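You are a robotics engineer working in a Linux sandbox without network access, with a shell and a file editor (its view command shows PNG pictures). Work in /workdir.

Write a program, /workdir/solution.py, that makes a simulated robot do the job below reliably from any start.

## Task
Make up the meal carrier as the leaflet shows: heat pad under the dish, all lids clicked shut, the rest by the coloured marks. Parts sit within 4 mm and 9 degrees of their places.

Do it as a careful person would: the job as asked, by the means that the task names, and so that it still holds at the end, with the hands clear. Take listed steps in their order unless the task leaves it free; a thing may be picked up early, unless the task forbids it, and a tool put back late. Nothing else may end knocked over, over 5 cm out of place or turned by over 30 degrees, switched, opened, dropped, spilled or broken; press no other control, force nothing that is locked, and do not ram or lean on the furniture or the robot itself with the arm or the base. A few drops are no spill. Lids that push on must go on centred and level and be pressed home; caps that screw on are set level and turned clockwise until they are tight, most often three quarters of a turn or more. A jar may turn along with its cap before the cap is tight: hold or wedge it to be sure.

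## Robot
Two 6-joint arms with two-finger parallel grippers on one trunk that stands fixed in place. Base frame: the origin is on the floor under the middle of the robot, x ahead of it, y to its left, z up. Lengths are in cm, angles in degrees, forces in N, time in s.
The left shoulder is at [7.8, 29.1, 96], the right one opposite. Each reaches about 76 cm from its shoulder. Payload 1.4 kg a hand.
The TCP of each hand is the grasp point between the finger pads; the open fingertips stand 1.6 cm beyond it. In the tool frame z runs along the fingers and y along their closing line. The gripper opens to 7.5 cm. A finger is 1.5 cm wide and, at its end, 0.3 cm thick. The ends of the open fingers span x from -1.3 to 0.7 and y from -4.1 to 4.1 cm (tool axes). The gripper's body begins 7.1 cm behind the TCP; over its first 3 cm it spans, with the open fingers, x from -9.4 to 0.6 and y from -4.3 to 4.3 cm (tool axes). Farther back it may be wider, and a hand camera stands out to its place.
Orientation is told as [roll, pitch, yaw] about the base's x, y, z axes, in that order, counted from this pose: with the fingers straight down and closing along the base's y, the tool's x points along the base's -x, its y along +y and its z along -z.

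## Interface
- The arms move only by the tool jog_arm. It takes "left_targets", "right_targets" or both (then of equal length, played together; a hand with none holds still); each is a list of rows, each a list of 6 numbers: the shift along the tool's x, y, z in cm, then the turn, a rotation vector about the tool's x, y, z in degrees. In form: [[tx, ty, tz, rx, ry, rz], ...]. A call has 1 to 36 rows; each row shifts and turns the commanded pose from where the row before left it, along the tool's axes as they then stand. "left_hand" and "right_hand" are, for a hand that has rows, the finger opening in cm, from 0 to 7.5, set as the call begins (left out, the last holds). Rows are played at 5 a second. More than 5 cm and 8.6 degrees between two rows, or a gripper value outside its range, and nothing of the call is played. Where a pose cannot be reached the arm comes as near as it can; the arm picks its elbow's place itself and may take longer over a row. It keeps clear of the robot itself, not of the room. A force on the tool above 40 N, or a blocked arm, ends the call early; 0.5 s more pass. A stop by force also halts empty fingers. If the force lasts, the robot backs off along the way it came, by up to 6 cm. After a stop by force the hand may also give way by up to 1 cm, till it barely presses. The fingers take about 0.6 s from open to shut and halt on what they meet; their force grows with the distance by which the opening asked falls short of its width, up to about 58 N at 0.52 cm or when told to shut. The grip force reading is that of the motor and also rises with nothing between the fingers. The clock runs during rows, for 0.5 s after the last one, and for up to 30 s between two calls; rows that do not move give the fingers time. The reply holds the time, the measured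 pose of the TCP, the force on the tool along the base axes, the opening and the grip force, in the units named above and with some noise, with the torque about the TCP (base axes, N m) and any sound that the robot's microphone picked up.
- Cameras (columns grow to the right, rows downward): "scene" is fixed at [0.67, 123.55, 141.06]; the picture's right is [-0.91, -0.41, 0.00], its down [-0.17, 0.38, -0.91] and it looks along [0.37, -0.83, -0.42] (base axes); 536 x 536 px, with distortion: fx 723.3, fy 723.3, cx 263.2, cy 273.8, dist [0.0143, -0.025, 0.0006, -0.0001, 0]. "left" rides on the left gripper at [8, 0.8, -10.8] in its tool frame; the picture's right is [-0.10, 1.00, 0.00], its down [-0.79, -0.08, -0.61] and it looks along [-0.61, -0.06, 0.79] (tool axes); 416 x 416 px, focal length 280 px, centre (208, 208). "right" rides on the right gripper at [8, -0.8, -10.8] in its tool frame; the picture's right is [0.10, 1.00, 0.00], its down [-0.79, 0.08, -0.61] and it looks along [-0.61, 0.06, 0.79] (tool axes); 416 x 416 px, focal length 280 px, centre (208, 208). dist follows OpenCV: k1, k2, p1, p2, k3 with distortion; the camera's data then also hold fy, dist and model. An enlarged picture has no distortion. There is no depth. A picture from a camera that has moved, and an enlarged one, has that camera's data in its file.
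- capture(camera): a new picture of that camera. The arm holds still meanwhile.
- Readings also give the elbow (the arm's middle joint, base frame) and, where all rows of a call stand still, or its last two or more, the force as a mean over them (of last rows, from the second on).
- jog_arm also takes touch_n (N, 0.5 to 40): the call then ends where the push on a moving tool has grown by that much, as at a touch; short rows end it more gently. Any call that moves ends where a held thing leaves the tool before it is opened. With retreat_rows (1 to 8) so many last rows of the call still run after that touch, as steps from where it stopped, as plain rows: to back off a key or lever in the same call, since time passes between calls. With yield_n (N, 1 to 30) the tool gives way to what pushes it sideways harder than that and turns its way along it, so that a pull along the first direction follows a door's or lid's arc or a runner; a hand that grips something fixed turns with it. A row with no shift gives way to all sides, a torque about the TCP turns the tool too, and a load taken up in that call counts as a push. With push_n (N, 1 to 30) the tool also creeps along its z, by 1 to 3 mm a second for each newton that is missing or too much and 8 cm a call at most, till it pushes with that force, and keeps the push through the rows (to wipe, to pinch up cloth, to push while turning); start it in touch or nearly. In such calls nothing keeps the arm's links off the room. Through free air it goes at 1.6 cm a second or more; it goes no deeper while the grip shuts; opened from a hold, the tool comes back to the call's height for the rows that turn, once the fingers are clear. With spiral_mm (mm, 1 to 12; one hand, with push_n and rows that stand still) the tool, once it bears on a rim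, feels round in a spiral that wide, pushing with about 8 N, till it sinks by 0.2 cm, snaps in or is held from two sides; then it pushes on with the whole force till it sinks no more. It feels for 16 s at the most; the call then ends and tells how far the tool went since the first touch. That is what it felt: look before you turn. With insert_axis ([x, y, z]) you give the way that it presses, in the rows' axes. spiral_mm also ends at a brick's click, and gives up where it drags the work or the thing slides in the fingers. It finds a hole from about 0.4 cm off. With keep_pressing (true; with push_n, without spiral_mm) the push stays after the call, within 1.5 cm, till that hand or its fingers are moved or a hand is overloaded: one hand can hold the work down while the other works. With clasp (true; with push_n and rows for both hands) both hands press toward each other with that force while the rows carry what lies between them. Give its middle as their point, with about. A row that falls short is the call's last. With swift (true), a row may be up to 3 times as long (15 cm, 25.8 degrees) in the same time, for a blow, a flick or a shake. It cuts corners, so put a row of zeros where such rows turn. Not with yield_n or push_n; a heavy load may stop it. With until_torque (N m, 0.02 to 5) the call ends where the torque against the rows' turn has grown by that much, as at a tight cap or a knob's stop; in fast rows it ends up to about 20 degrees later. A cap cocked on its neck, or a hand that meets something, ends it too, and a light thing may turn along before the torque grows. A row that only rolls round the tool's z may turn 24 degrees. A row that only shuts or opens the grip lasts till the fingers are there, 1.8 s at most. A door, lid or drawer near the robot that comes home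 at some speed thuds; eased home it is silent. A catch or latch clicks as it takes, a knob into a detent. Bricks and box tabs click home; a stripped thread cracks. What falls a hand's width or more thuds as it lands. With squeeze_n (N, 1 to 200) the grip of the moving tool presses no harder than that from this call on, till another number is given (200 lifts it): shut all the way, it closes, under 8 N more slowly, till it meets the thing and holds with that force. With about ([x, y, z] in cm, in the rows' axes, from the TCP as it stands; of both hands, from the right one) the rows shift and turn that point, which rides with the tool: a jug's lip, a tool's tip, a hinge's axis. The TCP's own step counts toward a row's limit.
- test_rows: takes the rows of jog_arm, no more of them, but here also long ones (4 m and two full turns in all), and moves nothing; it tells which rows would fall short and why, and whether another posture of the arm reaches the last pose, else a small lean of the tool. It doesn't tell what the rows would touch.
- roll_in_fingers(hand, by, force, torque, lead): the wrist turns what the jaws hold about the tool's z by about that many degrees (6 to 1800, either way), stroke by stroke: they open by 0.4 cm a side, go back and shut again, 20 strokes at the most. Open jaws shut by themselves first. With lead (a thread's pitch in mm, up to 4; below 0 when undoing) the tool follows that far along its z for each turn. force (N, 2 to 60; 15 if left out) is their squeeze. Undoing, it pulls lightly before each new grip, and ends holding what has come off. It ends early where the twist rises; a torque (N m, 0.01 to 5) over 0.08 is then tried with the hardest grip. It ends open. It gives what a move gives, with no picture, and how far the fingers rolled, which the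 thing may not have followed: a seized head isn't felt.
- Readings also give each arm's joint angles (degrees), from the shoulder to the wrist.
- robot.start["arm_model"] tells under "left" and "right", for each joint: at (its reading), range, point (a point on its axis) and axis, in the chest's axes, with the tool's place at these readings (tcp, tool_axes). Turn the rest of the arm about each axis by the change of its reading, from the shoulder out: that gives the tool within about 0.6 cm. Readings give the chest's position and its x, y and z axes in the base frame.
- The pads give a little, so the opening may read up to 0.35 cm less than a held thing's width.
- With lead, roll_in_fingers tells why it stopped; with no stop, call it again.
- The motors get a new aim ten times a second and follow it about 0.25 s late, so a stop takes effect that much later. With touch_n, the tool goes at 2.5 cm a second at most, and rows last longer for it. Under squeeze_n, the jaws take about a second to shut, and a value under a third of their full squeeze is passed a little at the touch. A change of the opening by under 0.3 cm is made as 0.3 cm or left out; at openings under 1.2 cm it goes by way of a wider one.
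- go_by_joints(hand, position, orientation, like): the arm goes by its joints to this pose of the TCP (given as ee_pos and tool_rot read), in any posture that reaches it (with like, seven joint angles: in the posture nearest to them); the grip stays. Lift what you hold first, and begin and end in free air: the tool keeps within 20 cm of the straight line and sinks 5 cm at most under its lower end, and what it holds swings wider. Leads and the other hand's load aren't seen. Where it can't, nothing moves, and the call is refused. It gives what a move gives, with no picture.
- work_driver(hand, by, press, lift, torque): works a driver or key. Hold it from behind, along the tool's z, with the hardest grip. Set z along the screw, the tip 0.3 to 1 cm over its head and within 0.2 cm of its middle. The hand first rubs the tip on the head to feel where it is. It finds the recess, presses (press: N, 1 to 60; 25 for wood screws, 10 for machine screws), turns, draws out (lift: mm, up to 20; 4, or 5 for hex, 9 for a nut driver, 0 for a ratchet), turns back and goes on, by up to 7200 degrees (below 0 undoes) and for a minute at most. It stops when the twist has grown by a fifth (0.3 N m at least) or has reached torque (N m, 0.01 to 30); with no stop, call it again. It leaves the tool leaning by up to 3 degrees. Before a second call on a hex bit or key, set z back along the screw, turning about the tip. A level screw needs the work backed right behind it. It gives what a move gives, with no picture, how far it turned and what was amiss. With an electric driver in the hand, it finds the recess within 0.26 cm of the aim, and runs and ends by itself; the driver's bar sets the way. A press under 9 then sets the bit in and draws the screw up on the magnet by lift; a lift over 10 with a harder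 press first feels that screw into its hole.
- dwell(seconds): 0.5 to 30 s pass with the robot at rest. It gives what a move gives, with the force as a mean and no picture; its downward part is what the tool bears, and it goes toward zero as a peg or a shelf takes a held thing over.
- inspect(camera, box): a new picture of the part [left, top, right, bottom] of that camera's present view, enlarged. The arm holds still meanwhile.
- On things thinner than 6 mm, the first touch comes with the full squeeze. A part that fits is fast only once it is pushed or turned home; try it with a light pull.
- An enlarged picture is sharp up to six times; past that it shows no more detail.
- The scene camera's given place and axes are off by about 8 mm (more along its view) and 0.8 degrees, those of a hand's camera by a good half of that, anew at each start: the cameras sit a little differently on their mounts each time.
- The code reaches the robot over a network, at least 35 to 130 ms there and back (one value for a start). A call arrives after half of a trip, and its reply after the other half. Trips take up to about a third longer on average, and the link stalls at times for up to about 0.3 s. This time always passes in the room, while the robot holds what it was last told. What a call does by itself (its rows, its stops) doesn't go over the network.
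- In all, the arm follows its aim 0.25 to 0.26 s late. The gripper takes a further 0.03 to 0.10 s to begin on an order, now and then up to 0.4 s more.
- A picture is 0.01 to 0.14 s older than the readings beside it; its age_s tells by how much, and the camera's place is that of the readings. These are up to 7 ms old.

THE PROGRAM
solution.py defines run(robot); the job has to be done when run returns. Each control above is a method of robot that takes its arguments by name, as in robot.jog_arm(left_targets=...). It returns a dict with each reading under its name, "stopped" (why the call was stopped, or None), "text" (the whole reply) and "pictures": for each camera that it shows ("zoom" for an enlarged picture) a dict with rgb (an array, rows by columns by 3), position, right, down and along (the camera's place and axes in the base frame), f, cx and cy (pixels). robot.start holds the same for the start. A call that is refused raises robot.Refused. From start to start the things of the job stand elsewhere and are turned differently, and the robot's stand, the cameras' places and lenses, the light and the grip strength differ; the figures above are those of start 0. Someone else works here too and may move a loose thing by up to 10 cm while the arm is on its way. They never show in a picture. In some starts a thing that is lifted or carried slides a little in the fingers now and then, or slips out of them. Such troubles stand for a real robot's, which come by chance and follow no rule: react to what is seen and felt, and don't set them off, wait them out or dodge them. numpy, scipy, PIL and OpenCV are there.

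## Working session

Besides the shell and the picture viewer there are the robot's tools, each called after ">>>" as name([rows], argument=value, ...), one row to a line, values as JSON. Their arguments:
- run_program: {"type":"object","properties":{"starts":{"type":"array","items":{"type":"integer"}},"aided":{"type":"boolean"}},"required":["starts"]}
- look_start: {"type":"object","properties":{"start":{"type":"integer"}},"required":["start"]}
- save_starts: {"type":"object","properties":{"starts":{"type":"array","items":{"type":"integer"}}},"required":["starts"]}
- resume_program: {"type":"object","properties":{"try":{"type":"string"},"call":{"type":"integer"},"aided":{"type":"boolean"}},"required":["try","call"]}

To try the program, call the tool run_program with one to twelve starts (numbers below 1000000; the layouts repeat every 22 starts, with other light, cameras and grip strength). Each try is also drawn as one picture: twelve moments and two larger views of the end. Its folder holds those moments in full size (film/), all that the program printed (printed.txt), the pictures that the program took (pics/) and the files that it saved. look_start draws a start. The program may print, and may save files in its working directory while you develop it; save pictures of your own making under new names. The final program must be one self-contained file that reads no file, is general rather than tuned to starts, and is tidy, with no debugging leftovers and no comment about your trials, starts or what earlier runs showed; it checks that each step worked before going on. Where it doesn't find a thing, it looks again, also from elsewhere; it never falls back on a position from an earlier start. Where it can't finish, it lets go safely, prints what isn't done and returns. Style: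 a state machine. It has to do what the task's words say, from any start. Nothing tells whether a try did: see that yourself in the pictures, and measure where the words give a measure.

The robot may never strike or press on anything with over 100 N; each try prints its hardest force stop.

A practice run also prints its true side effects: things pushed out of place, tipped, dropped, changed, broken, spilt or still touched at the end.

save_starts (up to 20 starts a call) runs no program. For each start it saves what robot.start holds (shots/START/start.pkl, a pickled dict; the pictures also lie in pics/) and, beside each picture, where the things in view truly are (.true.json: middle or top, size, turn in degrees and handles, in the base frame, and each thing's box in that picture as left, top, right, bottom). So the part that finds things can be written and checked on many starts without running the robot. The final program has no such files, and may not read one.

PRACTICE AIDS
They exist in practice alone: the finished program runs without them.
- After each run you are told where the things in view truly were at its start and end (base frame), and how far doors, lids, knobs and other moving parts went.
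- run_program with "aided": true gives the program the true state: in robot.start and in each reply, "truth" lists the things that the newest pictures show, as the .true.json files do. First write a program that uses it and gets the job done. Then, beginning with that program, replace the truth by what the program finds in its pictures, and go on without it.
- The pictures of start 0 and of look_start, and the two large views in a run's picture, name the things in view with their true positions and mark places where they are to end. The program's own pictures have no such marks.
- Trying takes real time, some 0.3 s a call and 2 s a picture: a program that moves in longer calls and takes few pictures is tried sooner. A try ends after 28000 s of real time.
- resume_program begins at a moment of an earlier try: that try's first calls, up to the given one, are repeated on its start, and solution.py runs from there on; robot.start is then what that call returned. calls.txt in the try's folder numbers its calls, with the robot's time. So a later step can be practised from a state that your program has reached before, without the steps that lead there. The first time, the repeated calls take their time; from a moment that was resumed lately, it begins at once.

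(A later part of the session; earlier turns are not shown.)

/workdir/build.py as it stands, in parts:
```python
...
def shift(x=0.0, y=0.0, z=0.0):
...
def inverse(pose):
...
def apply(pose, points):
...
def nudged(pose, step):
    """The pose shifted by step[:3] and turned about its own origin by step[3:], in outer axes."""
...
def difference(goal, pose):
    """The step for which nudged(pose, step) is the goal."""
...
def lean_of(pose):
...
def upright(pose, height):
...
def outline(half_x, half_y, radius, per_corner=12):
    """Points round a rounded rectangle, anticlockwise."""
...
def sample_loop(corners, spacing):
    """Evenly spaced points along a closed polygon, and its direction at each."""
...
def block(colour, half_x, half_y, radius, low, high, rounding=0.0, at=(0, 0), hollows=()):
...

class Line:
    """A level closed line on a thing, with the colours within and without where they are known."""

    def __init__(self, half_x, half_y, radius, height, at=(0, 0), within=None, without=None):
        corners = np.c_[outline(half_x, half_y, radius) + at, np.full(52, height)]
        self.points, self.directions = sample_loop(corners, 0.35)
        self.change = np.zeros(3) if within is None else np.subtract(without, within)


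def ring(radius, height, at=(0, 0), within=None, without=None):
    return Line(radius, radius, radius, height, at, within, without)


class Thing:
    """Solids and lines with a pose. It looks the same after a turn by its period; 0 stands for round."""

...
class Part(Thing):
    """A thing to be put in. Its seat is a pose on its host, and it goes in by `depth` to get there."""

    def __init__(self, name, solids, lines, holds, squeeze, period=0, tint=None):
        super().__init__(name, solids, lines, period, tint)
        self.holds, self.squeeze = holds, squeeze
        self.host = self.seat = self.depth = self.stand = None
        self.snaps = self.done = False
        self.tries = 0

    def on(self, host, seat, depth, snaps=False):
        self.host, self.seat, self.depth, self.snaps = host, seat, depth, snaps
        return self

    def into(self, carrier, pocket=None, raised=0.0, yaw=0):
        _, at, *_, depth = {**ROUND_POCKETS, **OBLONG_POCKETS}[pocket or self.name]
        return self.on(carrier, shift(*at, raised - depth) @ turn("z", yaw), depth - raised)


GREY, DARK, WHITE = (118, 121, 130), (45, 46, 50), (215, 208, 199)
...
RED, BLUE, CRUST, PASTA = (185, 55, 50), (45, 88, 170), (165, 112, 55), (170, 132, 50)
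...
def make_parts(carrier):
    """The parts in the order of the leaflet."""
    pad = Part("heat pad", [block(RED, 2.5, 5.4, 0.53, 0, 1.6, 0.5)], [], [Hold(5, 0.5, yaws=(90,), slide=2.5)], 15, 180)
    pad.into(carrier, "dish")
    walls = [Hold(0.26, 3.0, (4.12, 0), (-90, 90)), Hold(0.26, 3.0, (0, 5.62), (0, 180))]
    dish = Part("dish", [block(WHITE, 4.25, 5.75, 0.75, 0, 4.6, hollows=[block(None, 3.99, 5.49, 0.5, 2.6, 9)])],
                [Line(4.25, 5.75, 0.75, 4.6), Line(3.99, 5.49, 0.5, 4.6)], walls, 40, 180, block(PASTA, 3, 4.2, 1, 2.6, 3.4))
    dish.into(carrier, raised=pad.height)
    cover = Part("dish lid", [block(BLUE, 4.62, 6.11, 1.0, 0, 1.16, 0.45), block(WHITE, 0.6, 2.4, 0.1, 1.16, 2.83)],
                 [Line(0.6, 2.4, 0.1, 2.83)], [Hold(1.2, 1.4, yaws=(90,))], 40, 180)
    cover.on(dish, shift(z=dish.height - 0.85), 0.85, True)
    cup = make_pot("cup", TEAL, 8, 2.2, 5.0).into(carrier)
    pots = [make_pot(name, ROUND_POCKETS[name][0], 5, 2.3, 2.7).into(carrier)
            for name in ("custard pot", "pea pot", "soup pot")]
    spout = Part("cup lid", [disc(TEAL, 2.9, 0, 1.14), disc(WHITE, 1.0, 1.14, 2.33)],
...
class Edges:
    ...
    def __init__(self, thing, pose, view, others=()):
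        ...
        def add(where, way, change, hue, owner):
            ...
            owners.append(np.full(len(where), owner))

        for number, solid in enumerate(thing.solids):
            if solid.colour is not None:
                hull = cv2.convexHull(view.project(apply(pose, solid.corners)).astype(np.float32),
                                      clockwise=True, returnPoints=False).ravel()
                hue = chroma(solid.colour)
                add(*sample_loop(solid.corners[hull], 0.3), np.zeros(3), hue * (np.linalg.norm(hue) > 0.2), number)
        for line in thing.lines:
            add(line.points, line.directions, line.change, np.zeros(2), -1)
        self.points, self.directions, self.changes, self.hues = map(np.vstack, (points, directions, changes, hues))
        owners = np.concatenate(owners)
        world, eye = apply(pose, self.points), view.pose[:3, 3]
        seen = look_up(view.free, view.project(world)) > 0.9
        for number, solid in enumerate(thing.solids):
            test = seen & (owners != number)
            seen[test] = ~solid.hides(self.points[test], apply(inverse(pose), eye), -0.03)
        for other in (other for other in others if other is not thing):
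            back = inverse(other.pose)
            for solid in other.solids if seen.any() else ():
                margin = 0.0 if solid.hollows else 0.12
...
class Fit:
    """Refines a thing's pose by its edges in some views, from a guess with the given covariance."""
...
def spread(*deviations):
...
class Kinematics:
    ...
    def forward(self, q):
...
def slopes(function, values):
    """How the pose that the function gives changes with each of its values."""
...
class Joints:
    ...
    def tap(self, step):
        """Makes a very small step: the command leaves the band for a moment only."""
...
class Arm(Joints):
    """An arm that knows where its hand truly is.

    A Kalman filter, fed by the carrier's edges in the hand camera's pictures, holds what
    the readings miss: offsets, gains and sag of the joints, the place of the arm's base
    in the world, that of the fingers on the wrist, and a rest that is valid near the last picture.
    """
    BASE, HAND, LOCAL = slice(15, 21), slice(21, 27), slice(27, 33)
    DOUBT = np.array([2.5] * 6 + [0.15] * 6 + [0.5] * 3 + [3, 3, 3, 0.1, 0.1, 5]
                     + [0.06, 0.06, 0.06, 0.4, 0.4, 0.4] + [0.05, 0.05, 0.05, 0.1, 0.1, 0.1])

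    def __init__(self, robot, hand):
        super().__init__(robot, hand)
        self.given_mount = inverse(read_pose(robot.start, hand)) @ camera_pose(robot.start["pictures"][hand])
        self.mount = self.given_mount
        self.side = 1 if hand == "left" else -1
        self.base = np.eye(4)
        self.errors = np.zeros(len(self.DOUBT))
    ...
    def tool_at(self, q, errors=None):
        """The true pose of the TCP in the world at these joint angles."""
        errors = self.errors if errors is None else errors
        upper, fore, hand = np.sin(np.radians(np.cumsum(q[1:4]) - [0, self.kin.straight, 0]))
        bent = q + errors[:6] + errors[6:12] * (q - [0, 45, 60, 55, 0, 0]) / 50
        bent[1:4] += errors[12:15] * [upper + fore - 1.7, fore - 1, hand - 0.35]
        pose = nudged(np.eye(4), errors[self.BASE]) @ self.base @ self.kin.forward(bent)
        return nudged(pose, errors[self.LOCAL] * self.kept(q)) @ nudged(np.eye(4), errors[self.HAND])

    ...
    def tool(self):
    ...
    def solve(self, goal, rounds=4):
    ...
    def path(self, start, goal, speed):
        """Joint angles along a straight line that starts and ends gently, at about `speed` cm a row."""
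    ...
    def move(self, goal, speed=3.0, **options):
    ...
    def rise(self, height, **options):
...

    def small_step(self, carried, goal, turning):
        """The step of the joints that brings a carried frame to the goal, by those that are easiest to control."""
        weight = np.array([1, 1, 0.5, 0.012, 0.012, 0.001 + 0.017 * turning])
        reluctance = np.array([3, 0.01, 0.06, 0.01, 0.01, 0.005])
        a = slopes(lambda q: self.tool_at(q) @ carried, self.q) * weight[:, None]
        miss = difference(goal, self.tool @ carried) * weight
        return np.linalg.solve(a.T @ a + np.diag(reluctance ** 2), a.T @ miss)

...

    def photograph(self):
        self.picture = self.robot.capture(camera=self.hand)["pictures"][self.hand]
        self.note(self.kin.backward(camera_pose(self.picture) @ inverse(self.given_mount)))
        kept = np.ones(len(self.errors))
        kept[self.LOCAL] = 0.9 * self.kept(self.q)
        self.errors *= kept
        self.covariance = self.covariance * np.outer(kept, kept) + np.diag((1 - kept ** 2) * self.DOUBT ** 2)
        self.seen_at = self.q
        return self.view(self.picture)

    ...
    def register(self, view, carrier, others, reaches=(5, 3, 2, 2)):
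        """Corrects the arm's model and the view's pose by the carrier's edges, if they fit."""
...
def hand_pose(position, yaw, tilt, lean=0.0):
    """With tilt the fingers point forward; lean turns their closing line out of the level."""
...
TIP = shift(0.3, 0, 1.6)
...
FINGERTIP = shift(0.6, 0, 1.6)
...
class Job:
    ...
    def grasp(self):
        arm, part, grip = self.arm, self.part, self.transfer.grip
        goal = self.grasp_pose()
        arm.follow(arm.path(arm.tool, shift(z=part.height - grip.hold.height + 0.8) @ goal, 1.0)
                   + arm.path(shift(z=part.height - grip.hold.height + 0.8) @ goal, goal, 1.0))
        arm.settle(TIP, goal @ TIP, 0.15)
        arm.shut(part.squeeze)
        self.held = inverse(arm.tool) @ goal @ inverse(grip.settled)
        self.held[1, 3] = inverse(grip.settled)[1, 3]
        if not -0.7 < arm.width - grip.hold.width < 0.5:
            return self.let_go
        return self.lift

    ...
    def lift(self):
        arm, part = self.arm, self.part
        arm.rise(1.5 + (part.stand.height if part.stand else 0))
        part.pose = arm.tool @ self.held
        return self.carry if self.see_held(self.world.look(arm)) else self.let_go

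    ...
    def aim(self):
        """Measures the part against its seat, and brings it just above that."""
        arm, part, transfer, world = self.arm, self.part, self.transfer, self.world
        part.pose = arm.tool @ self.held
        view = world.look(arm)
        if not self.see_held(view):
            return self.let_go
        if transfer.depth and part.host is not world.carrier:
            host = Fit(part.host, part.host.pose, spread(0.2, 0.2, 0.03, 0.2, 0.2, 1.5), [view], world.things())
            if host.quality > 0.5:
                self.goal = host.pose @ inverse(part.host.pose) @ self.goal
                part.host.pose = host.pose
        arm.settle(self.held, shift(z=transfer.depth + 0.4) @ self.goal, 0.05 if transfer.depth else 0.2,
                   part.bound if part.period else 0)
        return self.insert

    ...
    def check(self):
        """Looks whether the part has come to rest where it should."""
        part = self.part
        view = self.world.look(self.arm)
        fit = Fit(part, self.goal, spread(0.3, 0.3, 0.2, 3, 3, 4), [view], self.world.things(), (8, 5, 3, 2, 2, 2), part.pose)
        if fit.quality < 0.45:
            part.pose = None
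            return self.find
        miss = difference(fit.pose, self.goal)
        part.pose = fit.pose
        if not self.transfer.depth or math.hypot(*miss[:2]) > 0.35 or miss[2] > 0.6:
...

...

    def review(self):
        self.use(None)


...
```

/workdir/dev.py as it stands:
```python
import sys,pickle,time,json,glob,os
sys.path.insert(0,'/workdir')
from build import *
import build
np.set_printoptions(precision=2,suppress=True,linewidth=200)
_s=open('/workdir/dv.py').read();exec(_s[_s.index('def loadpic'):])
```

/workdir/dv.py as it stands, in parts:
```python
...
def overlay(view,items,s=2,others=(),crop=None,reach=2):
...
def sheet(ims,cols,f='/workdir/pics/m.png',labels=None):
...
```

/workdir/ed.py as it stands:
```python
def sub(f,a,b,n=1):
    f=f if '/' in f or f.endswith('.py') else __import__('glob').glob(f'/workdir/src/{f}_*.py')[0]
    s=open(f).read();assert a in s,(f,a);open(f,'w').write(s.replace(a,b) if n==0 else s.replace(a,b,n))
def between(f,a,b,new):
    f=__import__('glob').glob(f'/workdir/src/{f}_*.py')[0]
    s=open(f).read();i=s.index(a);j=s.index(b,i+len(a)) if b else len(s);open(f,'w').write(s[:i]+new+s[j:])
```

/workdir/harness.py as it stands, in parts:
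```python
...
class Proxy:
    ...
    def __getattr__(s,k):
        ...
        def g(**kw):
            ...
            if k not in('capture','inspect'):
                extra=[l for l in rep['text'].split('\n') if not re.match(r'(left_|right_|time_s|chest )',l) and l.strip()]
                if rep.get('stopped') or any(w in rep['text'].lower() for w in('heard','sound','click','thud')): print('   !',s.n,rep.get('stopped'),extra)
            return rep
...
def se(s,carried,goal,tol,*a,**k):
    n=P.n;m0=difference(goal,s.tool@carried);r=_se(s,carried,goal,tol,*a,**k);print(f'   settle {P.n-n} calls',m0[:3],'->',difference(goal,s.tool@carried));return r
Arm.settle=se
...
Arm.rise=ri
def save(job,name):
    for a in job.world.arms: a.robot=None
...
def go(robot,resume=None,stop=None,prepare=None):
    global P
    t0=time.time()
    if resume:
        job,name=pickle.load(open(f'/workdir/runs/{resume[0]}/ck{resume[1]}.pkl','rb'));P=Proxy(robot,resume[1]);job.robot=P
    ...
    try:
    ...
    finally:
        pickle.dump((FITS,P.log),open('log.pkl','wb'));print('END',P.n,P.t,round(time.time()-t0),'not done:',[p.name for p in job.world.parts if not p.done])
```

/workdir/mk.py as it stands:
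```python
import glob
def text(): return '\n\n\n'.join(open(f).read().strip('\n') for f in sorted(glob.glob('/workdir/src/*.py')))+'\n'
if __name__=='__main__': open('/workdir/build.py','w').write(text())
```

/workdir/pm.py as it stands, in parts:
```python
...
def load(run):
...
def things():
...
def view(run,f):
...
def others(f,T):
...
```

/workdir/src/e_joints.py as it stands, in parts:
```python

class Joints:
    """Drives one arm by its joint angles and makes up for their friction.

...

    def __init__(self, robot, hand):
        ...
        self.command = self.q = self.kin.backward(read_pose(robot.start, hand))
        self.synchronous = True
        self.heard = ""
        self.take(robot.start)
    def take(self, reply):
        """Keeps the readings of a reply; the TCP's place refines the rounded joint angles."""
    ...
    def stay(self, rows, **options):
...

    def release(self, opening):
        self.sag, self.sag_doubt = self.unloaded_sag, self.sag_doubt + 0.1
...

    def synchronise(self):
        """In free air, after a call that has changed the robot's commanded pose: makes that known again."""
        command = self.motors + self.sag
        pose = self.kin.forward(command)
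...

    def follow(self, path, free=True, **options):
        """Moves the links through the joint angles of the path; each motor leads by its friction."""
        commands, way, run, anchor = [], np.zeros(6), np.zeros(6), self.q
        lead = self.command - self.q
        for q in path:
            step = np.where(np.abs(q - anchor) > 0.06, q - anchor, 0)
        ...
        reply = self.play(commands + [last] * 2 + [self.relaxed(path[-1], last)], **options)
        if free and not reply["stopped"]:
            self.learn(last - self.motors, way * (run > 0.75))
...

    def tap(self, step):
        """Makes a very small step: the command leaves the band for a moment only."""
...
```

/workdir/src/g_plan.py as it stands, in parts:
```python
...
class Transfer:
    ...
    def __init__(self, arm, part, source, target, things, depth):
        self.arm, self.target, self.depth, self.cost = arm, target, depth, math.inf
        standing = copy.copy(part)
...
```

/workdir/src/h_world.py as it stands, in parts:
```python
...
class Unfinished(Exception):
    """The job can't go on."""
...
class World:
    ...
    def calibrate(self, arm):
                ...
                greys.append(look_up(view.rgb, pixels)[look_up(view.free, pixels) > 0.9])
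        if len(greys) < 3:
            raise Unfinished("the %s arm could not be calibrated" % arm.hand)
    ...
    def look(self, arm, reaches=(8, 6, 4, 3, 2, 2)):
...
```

```bash
cd /workdir; python3 - <<'E'
from ed import *
# shapes
between('b','class Line:','def ring(','''class Line:
    """A level closed line on a thing, with the colours within and without where they are known.
    Of some lines only the side toward the eye shows."""

    def __init__(self, half_x, half_y, radius, height, at=(0, 0), within=None, without=None, near_only=False):
        corners = np.c_[outline(half_x, half_y, radius) + at, np.full(52, height)]
        self.points, self.directions = sample_loop(corners, 0.35)
        self.change = np.zeros(3) if within is None else np.subtract(without, within)
        self.near_only = near_only

    def facing(self, eye):
        return (np.cross(eye - self.points, self.directions)[:, 2] > 0) | (not self.near_only)


''')
sub('b','''                [Line(4.25, 5.75, 0.75, 4.6), Line(3.99, 5.49, 0.5, 4.6)], walls,''','''                [Line(3.99, 5.49, 0.5, 4.6, (0, 0), PASTA, WHITE, True), Line(3.99, 5.49, 0.5, 2.6, (0, 0), PASTA, WHITE)],
                walls,''')
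sub('c','''        for line in thing.lines:
            add(line.points, line.directions, line.change, np.zeros(2), -1)
''','''        eye = view.pose[:3, 3]
        for line in thing.lines:
            facing = line.facing(apply(inverse(pose), eye))
            add(line.points[facing], line.directions[facing], line.change, np.zeros(2), -1)
''')
sub('c','world, eye = apply(pose, self.points), view.pose[:3, 3]','world = apply(pose, self.points)')
sub('b','''    pad.into(carrier, "dish")
''','''    pad.into(carrier, "dish").entry = 0.4
''')
sub('b','self.host = self.seat = self.depth = self.stand = None','self.host = self.seat = self.depth = self.entry = self.stand = None')
sub('b','self.host, self.seat, self.depth, self.snaps = host, seat, depth, snaps','self.host, self.seat, self.depth, self.entry, self.snaps = host, seat, depth, depth, snaps')
sub('b','''Its seat is a pose on its host, and it goes in by `depth` to get there."""''','''Its seat is a pose on its host, and it goes in by `depth` to get there,
    the last `entry` of that with little room."""''')
# arm
sub('f','BASE, HAND, LOCAL = slice(15, 21), slice(21, 27), slice(27, 33)','BASE, HAND, LOCAL, STRETCH = slice(15, 21), slice(21, 27), slice(27, 33), slice(33, 39)')
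sub('f','[0.05, 0.05, 0.05, 0.1, 0.1, 0.1])','[0.07, 0.07, 0.07, 0.15, 0.15, 0.15] + [0.5] * 6)')
sub('f','''        pose = nudged(np.eye(4), errors[self.BASE])''','''        bent[:3] += errors[self.STRETCH].reshape(3, 2) @ np.maximum([32, 22] - (q[2] - self.kin.straight) * np.ones(2), 0) / 10
        pose = nudged(np.eye(4), errors[self.BASE])''')
between('f','    def small_step(','    def photograph(','''    def joint_step(self, carried, goal, joints, turning=0.0):
        """The step of the given joints that brings a carried frame to the goal; its lean matters least."""
        weight = np.array([1, 1, 1, 0.03, 0.03, 0.002 + 0.017 * turning])
        a = slopes(lambda q: self.tool_at(q) @ carried, self.q) * weight[:, None] * np.isin(range(6), joints)
        miss = difference(goal, self.tool @ carried) * weight
        return np.linalg.solve(a.T @ a + 1e-4 * np.eye(6), a.T @ miss)

    def slant(self, carried):
        """How a carried frame moves for each cm that the shoulder alone lowers it, and the shoulder's step for that."""
        motion = slopes(lambda q: self.tool_at(q) @ carried, self.q)[:3, SHOULDER]
        return motion / -motion[2], np.eye(6)[SHOULDER] / -motion[2]

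    def settle(self, carried, goal, tolerance, heights, turning=0.0):
        """Brings a carried frame to within `heights` above the goal, and to where the shoulder alone would take
        it to the goal. Its yaw is judged at the distance `turning`."""
        for _ in range(12):
            way, _ = self.slant(carried)
            height = (self.tool @ carried)[2, 3] - goal[2, 3]
            level = heights[0] <= height <= heights[1]
            target = shift(*(-way * (height if level else np.mean(heights)))) @ goal
            miss = difference(target, self.tool @ carried)
            off = max(math.hypot(*miss[:2]), abs(math.radians(miss[5])) * turning)
            if level and off < tolerance:
                break
            if math.hypot(*miss[:2]) > 0.7 or abs(miss[2]) > 0.7 or np.linalg.norm(miss[3:]) > 4:
                self.move(target @ inverse(carried), 1.0)
            elif level:
                step = self.joint_step(carried, target, WRIST + [SHOULDER], turning)
                self.tap(step * np.isin(range(6), WRIST))
            else:
                self.tap(self.joint_step(carried, target, WRIST + [SHOULDER], turning))

    def creep(self, carried, goal, turning=0.0):
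        """A short move of a carried frame without the first joint; says how far it went up."""
        start = (self.tool @ carried)[2, 3]
        count = int(abs(goal[2, 3] - start) / 0.5) + 3
        step = self.joint_step(carried, goal, WRIST + [SHOULDER, ELBOW], turning)
        self.follow(np.linspace(self.q, self.q + step, count)[1:], learn=False)
        went = (self.tool @ carried)[2, 3] - start
        if went / (goal[2, 3] - start) > 0.5:
            self.learn()
        return went

''')
sub('e','class Joints:','SHOULDER, ELBOW, WRIST = 1, 2, [3, 4, 5]\n\n\nclass Joints:')
sub('e','def follow(self, path, free=True, **options):','def follow(self, path, learn=True, **options):')
between('e','''        if free and not reply["stopped"]:''','    def tap(','''        self.sag_doubt = np.hypot(self.sag_doubt, 0.004 * np.linalg.norm(path[-1] - start))
        self.sliding = last - self.motors, way * (run > 0.35)
        if learn and not reply["stopped"]:
            self.learn()
        return reply

    def learn(self):
        """Corrects the bands of the joints that were sliding at the end of the last move."""
        lag, way = self.sliding
        miss = np.clip(lag - self.sag - way * self.friction, -0.6 - 2 * self.sag_doubt, 0.6 + 2 * self.sag_doubt)
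        variance = np.minimum(self.sag_doubt ** 2 + 0.02, 0.5)
        gain = np.abs(way) * variance / (variance + 0.08)
        self.sag = self.sag + gain * miss
        self.friction = np.clip(self.friction + 0.3 * way * (1 - gain) * miss, 0.15, 3)
        self.sag_doubt = np.sqrt(variance * (1 - gain))

''')
sub('e','''        lead = self.command - self.q
''','''        start, lead = self.q, self.command - self.q
''')
sub('e','''    def synchronise(self):
        """In free air, after a call that has changed the robot's commanded pose: makes that known again."""
''','''    def back_off(self, height):
        """After a call that has changed the robot's commanded pose: rises, and makes that pose known again."""
        start = self.kin.forward(self.motors)
        row = (0.75 * start[2, :3]).tolist() + [0, 0, 0]
        for _ in range(10):
            self.take(self.robot.jog_arm(**{self.hand + "_targets": [row] * 2}))
            if self.kin.forward(self.motors)[2, 3] > start[2, 3] + height:
                break
''')
sub('e','''        self.synchronous = True
''','''        self.sliding = np.zeros(6), np.zeros(6)
        self.synchronous = True
''')
sub('h','''        if len(greys) < 3:''','''        for bend in (27, 19, 11):
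            poses = [hand_pose((x, side * 20, 10), side * -65, 25) for x in np.arange(-10, 16, 0.2)]
            arm.move(min(poses, key=lambda pose: abs(arm.solve(pose, 1)[ELBOW] - arm.kin.straight - bend)))
            arm.register(arm.photograph(), self.carrier, [], (16, 12, 9, 6, 4, 3, 2, 2))
        if len(greys) < 3:''')
# job
sub('i','''        arm.follow(arm.path(arm.tool, shift(z=part.height - grip.hold.height + 0.8) @ goal, 1.0)
                   + arm.path(shift(z=part.height - grip.hold.height + 0.8) @ goal, goal, 1.0))
        arm.settle(TIP, goal @ TIP, 0.15)
''','''        over = shift(z=part.height - grip.hold.height + 0.8) @ goal
        arm.follow(arm.path(arm.tool, over, 1.0) + arm.path(over, shift(z=0.1) @ goal, 1.0))
        arm.settle(TIP, goal @ TIP, 0.15, (-0.12, 0.22))
''')
sub('i','''        arm.rise(1.5 + (part.stand.height if part.stand else 0))
        part.pose = arm.tool @ self.held
''','''        start = arm.tool @ self.held
        for height in np.arange(0.8, part.stand.height + 0.5, 0.8) if part.stand else ():
            arm.creep(self.held, shift(z=height) @ start)
        arm.move(shift(z=2 + (part.stand.height if part.stand else 0)) @ start @ inverse(self.held), 1.2)
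        part.pose = arm.tool @ self.held
''')
between('i','''        arm.settle(self.held, shift(z=transfer.depth + 0.4)''','    def release(','''        for rim in sorted({transfer.depth, transfer.entry}, reverse=True):
            tolerance = 0.06 if rim == transfer.entry > 0 else 0.25
            arm.settle(self.held, shift(z=rim) @ self.goal, tolerance, (0.2, 0.65), self.turning())
        return self.insert

    def turning(self):
        return self.part.bound if self.part.period else 0

    def height(self):
        return (self.arm.tool @ self.held)[2, 3] - self.goal[2, 3]

    def insert(self):
        """Enters by the shoulder alone, whose way is sure, and goes on down till the part stops."""
        arm, entry = self.arm, self.transfer.entry
        for _ in range(3):
            if self.height() > entry - 0.12:
                arm.follow(arm.q + np.outer((0.5, 1), arm.slant(self.held)[1]) * (self.height() - entry + 0.35), False)
        while 0.08 < self.height() < entry + 0.1:
            step = min(0.8 if self.height() > entry - 1 else 1.6, self.height() + 0.3)
            if arm.creep(self.held, shift(z=self.height() - step) @ self.goal, self.turning()) > -0.15:
                break
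        if self.height() < (0.65 if self.part.snaps else 0.3):
            return self.release
        self.misses += 1
        if self.misses > 4:
            raise Unfinished("the %s does not go in" % self.part.name)
        arm.rise(self.transfer.depth + 1.2 - self.height())
        return self.aim

''')
between('i','''        view = self.world.look(self.arm)
        fit = Fit(part, self.goal''','    def review(','''        view, things = self.world.look(self.arm), self.world.things()
        seated = Fit(part, self.goal, spread(0.2, 0.2, 0.3 if part.snaps else 0.04, 0.3, 0.3, 2), [view], things,
                     (6, 4, 3, 2, 2, 2), upright(part.pose, self.goal[2, 3]))
        free = Fit(part, part.pose, spread(0.3, 0.3, 0.3, 4, 4, 4), [view], things, (8, 5, 3, 2, 2, 2))
        if max(seated.quality, free.quality) < 0.45:
            part.pose = None
            return self.find
        miss = difference(seated.pose, self.goal)
        if seated.quality < 0.8 * free.quality or math.hypot(*miss[:2]) > 0.35 or lean_of(seated.pose) > 4:
            part.pose = free.pose
        elif not self.transfer.depth:
            part.pose = seated.pose
        elif part.snaps:
            part.pose = seated.pose
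            return self.press
        else:
            part.pose, part.done = upright(seated.pose, self.goal[2, 3]), miss[2] < 0.25
        return self.choose

    def press(self):
        """Presses a lid home with both fingertips, to either side of its middle."""
        arm, part = self.arm, self.part
        goal = arm.tool @ FINGERTIP
        goal[:3, 3] = apply(part.pose, (0, 0, part.solids[0].high))
        arm.stay(1, grip=3.0)
        arm.settle(FINGERTIP, goal, 0.12, (0.1, 0.6))
        arm.heard = ""
        arm.stay(25, push_n=25, insert_axis=(-arm.tool[2, :3]).tolist())
        arm.back_off(1.5)
        arm.rise(1.5)
        fit = Fit(part, part.pose, spread(0.2, 0.2, 0.3, 2, 2, 2), [self.world.look(arm)], self.world.things())
        part.pose = upright(fit.pose, fit.pose[2, 3])
        part.done = True
        return self.choose

''')
sub('g','self.arm, self.target, self.depth, self.cost = arm, target, depth, math.inf','self.arm, self.target, self.cost = arm, target, math.inf\n        self.depth, self.entry = depth, min(depth, part.entry)')
# harness
sub('harness.py',"print(f'   settle {P.n-n} calls',m0[:3],'->',difference(goal,s.tool@carried))","m=difference(goal,s.tool@carried);print(f'   settle {P.n-n} calls',m0[:3],'->',np.r_[m[:2]+m[2]*s.slant(carried)[0][:2],m[2:]])")
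sub('harness.py',"def save(job",'''_cr=Arm.creep
def cr(s,carried,goal,*a,**k):
    t=s.tool@carried;r=_cr(s,carried,goal,*a,**k);print(f'   creep from',difference(t,goal)[:3],'to',difference(s.tool@carried,goal)[:3],'z %.2f'%(s.tool@carried)[2,3],'F',s.force.round(0));return r
Arm.creep=cr
def save(job''')
sub('harness.py',"    t0=time.time()\n    if resume","    t0=time.time();real=sys.stdout;sys.stdout=open('log.txt','w')\n    if resume")
sub('harness.py',"print('END',P.n,P.t,round(time.time()-t0),'not done:',[p.name for p in job.world.parts if not p.done])","""end=f'END {P.n} {P.t} {time.time()-t0:.0f} tries {"".join(str(p.tries) for p in job.world.parts)} not done {sum(not p.done for p in job.world.parts)}'
        print(end);sys.stdout.close();sys.stdout=real;print(end,[l.strip()[:150] for l in open('log.txt') if l.startswith('UNFIN') or 'Error' in l])""")
sub('harness.py',"[l for l in rep['text'].split('\\n') if not re.match(r'(left_|right_|time_s|chest )',l)","[l for l in rep['text'].split('\\n') if not re.match(r'(left_|right_|time_s|chest |left joints|right joints)',l)")
E
python3 mk.py; cat > t5.py <<'E'
from pm import *
T=things();ims=[]
for r,cs in(('013_start1',(109,117,119,127,150)),('013_start3',(108,113,115,156))):
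    run,F,L=load(r)
    for c in cs:
        f=[f for f in F if f['call']==c and f['name']=='dish'][0];v=view(run,f);o=others(f,T);out=[]
        for h in (2.4,2.5,2.6,2.7,2.8):
            d=T['dish'];d.lines[1].points[:,2]=h;d.solids[0].hollows=[block(None,3.99,5.49,.5,h,9)]
            g=Fit(d,f['guess'],spread(.4,.4,.4,3,3,3),[v],o,(10,7,5,3,2,2,2,2));out.append(f'{g.hits}/{g.count} {g.pose[:3,3]} {lean_of(g.pose):.1f}')
            if h==2.6: ims.append(overlay(v,[(d,g.pose)],4,o,500))
        print(c,' | '.join(out))
    if r=='013_start1': print([r['text'] for n,k,kw,r in L if n==184][0])
sheet(ims,3)
E
python3 t5.py
```

```text
109 114/146 [-8.85 28.14 -3.27] 1.2 | 129/161 [-9.12 28.13 -3.1 ] 0.4 | 130/160 [-9.19 28.14 -3.09] 0.9 | 114/160 [-9.2  28.18 -3.18] 1.6 | 109/161 [-9.1  28.12 -3.11] 0.3
117 83/115 [-9.92 27.74 -2.7 ] 1.1 | 95/115 [-9.89 27.72 -2.79] 1.4 | 90/116 [-9.83 27.74 -2.94] 1.7 | 98/117 [-9.8  27.73 -3.02] 2.0 | 78/115 [-9.8  27.85 -3.06] 2.2
119 80/112 [-1.39  9.94  1.03] 2.3 | 88/109 [-1.43  9.91  1.13] 1.9 | 92/109 [-1.41  9.98  1.06] 2.2 | 93/110 [-1.35  9.93  0.91] 2.8 | 92/112 [-1.35 10.04  0.87] 3.2
127 120/155 [-0.38 10.2  -1.77] 1.6 | 115/137 [-1.04 10.27 -1.25] 1.1 | 117/136 [-1.13 10.25 -1.23] 1.4 | 95/136 [-1.14 10.26 -1.31] 1.9 | 116/138 [-1.1  10.27 -1.44] 2.4
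150 129/156 [-0.88 10.3  -1.43] 0.8 | 133/154 [-0.99 10.3  -1.4 ] 0.6 | 133/155 [-1.08 10.3  -1.37] 1.0 | 113/154 [-1.27 10.3  -1.3 ] 1.8 | 138/155 [-1.3  10.29 -1.38] 2.5
time_s: 346.6
left_ee_pos: [48.38, 25.49, 84.92]
left_tool_rot: [6.9, -6.5, -95.1]
left_ft_force: [-2.7, 0.1, 26.3]
left_mean force: [-0.6, 0.03, 19.73]
left_torque: [-0.11, 0.9, -0.06]
left_grip_width: 3.07
left_finger_force: 1.4
left_joint angles: [9.6, 32.7, 0.0, 92.1, 47.8, 84.1, -84.7]
left_elbow: [22.0, 27.3, 118.2]
right_ee_pos: [31.8, -25.87, 98.87]
right_tool_rot: [1.4, -12.8, -2.0]
right_ft_force: [0.0, -0.6, -0.2]
right_mean force: [0.0, 0.04, 0.04]
right_torque: [-0.01, 0.0, 0.06]
right_grip_width: 7.49
right_finger_force: 0.1
right_joint angles: [7.9, -4.8, 0.0, 106.4, 65.6, 90.8, 9.7]
right_elbow: [5.81, -30.0, 122.31]
left joints allow a turn about the tool's z of: [30.0, -210.0]
chest position: [-0.04, -0.03, 96.0]
chest axes: [[1.0, 0.0, 0.0005], [0.0, 1.0, 0.0003], [-0.0005, -0.0003, 1.0]]
heard: snap
108 114/135 [-8.65 28.05 -3.44] 1.6 | 132/169 [-8.94 28.05 -3.23] 0.5 | 131/168 [-9.03 28.06 -3.19] 0.4 | 124/169 [-8.96 28.05 -3.23] 0.4 | 125/169 [-8.79 28.06 -3.23] 1.5
113 85/120 [-9.23 27.86 -2.56] 0.8 | 104/119 [-9.23 27.86 -2.56] 0.8 | 89/119 [-9.23 27.85 -2.59] 0.8 | 84/119 [-9.24 27.85 -2.56] 0.7 | 96/119 [-9.24 27.85 -2.54] 0.7
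115 94/119 [-1.52 10.64  1.1 ] 3.1 | 97/119 [-1.51 10.63  1.05] 3.3 | 100/116 [-1.58 10.63  1.23] 2.6 | 101/118 [-1.52 10.63  1.09] 3.1 | 88/118 [-1.51 10.63  1.05] 3.3
156 100/121 [-1.09 10.35  0.92] 0.8 | 94/120 [-1.09 10.36  0.95] 1.1 | 92/120 [-1.09 10.35  0.94] 1.0 | 87/120 [-1.08 10.36  0.95] 1.1 | 91/118 [-1.09 10.36  0.96] 1.1
```

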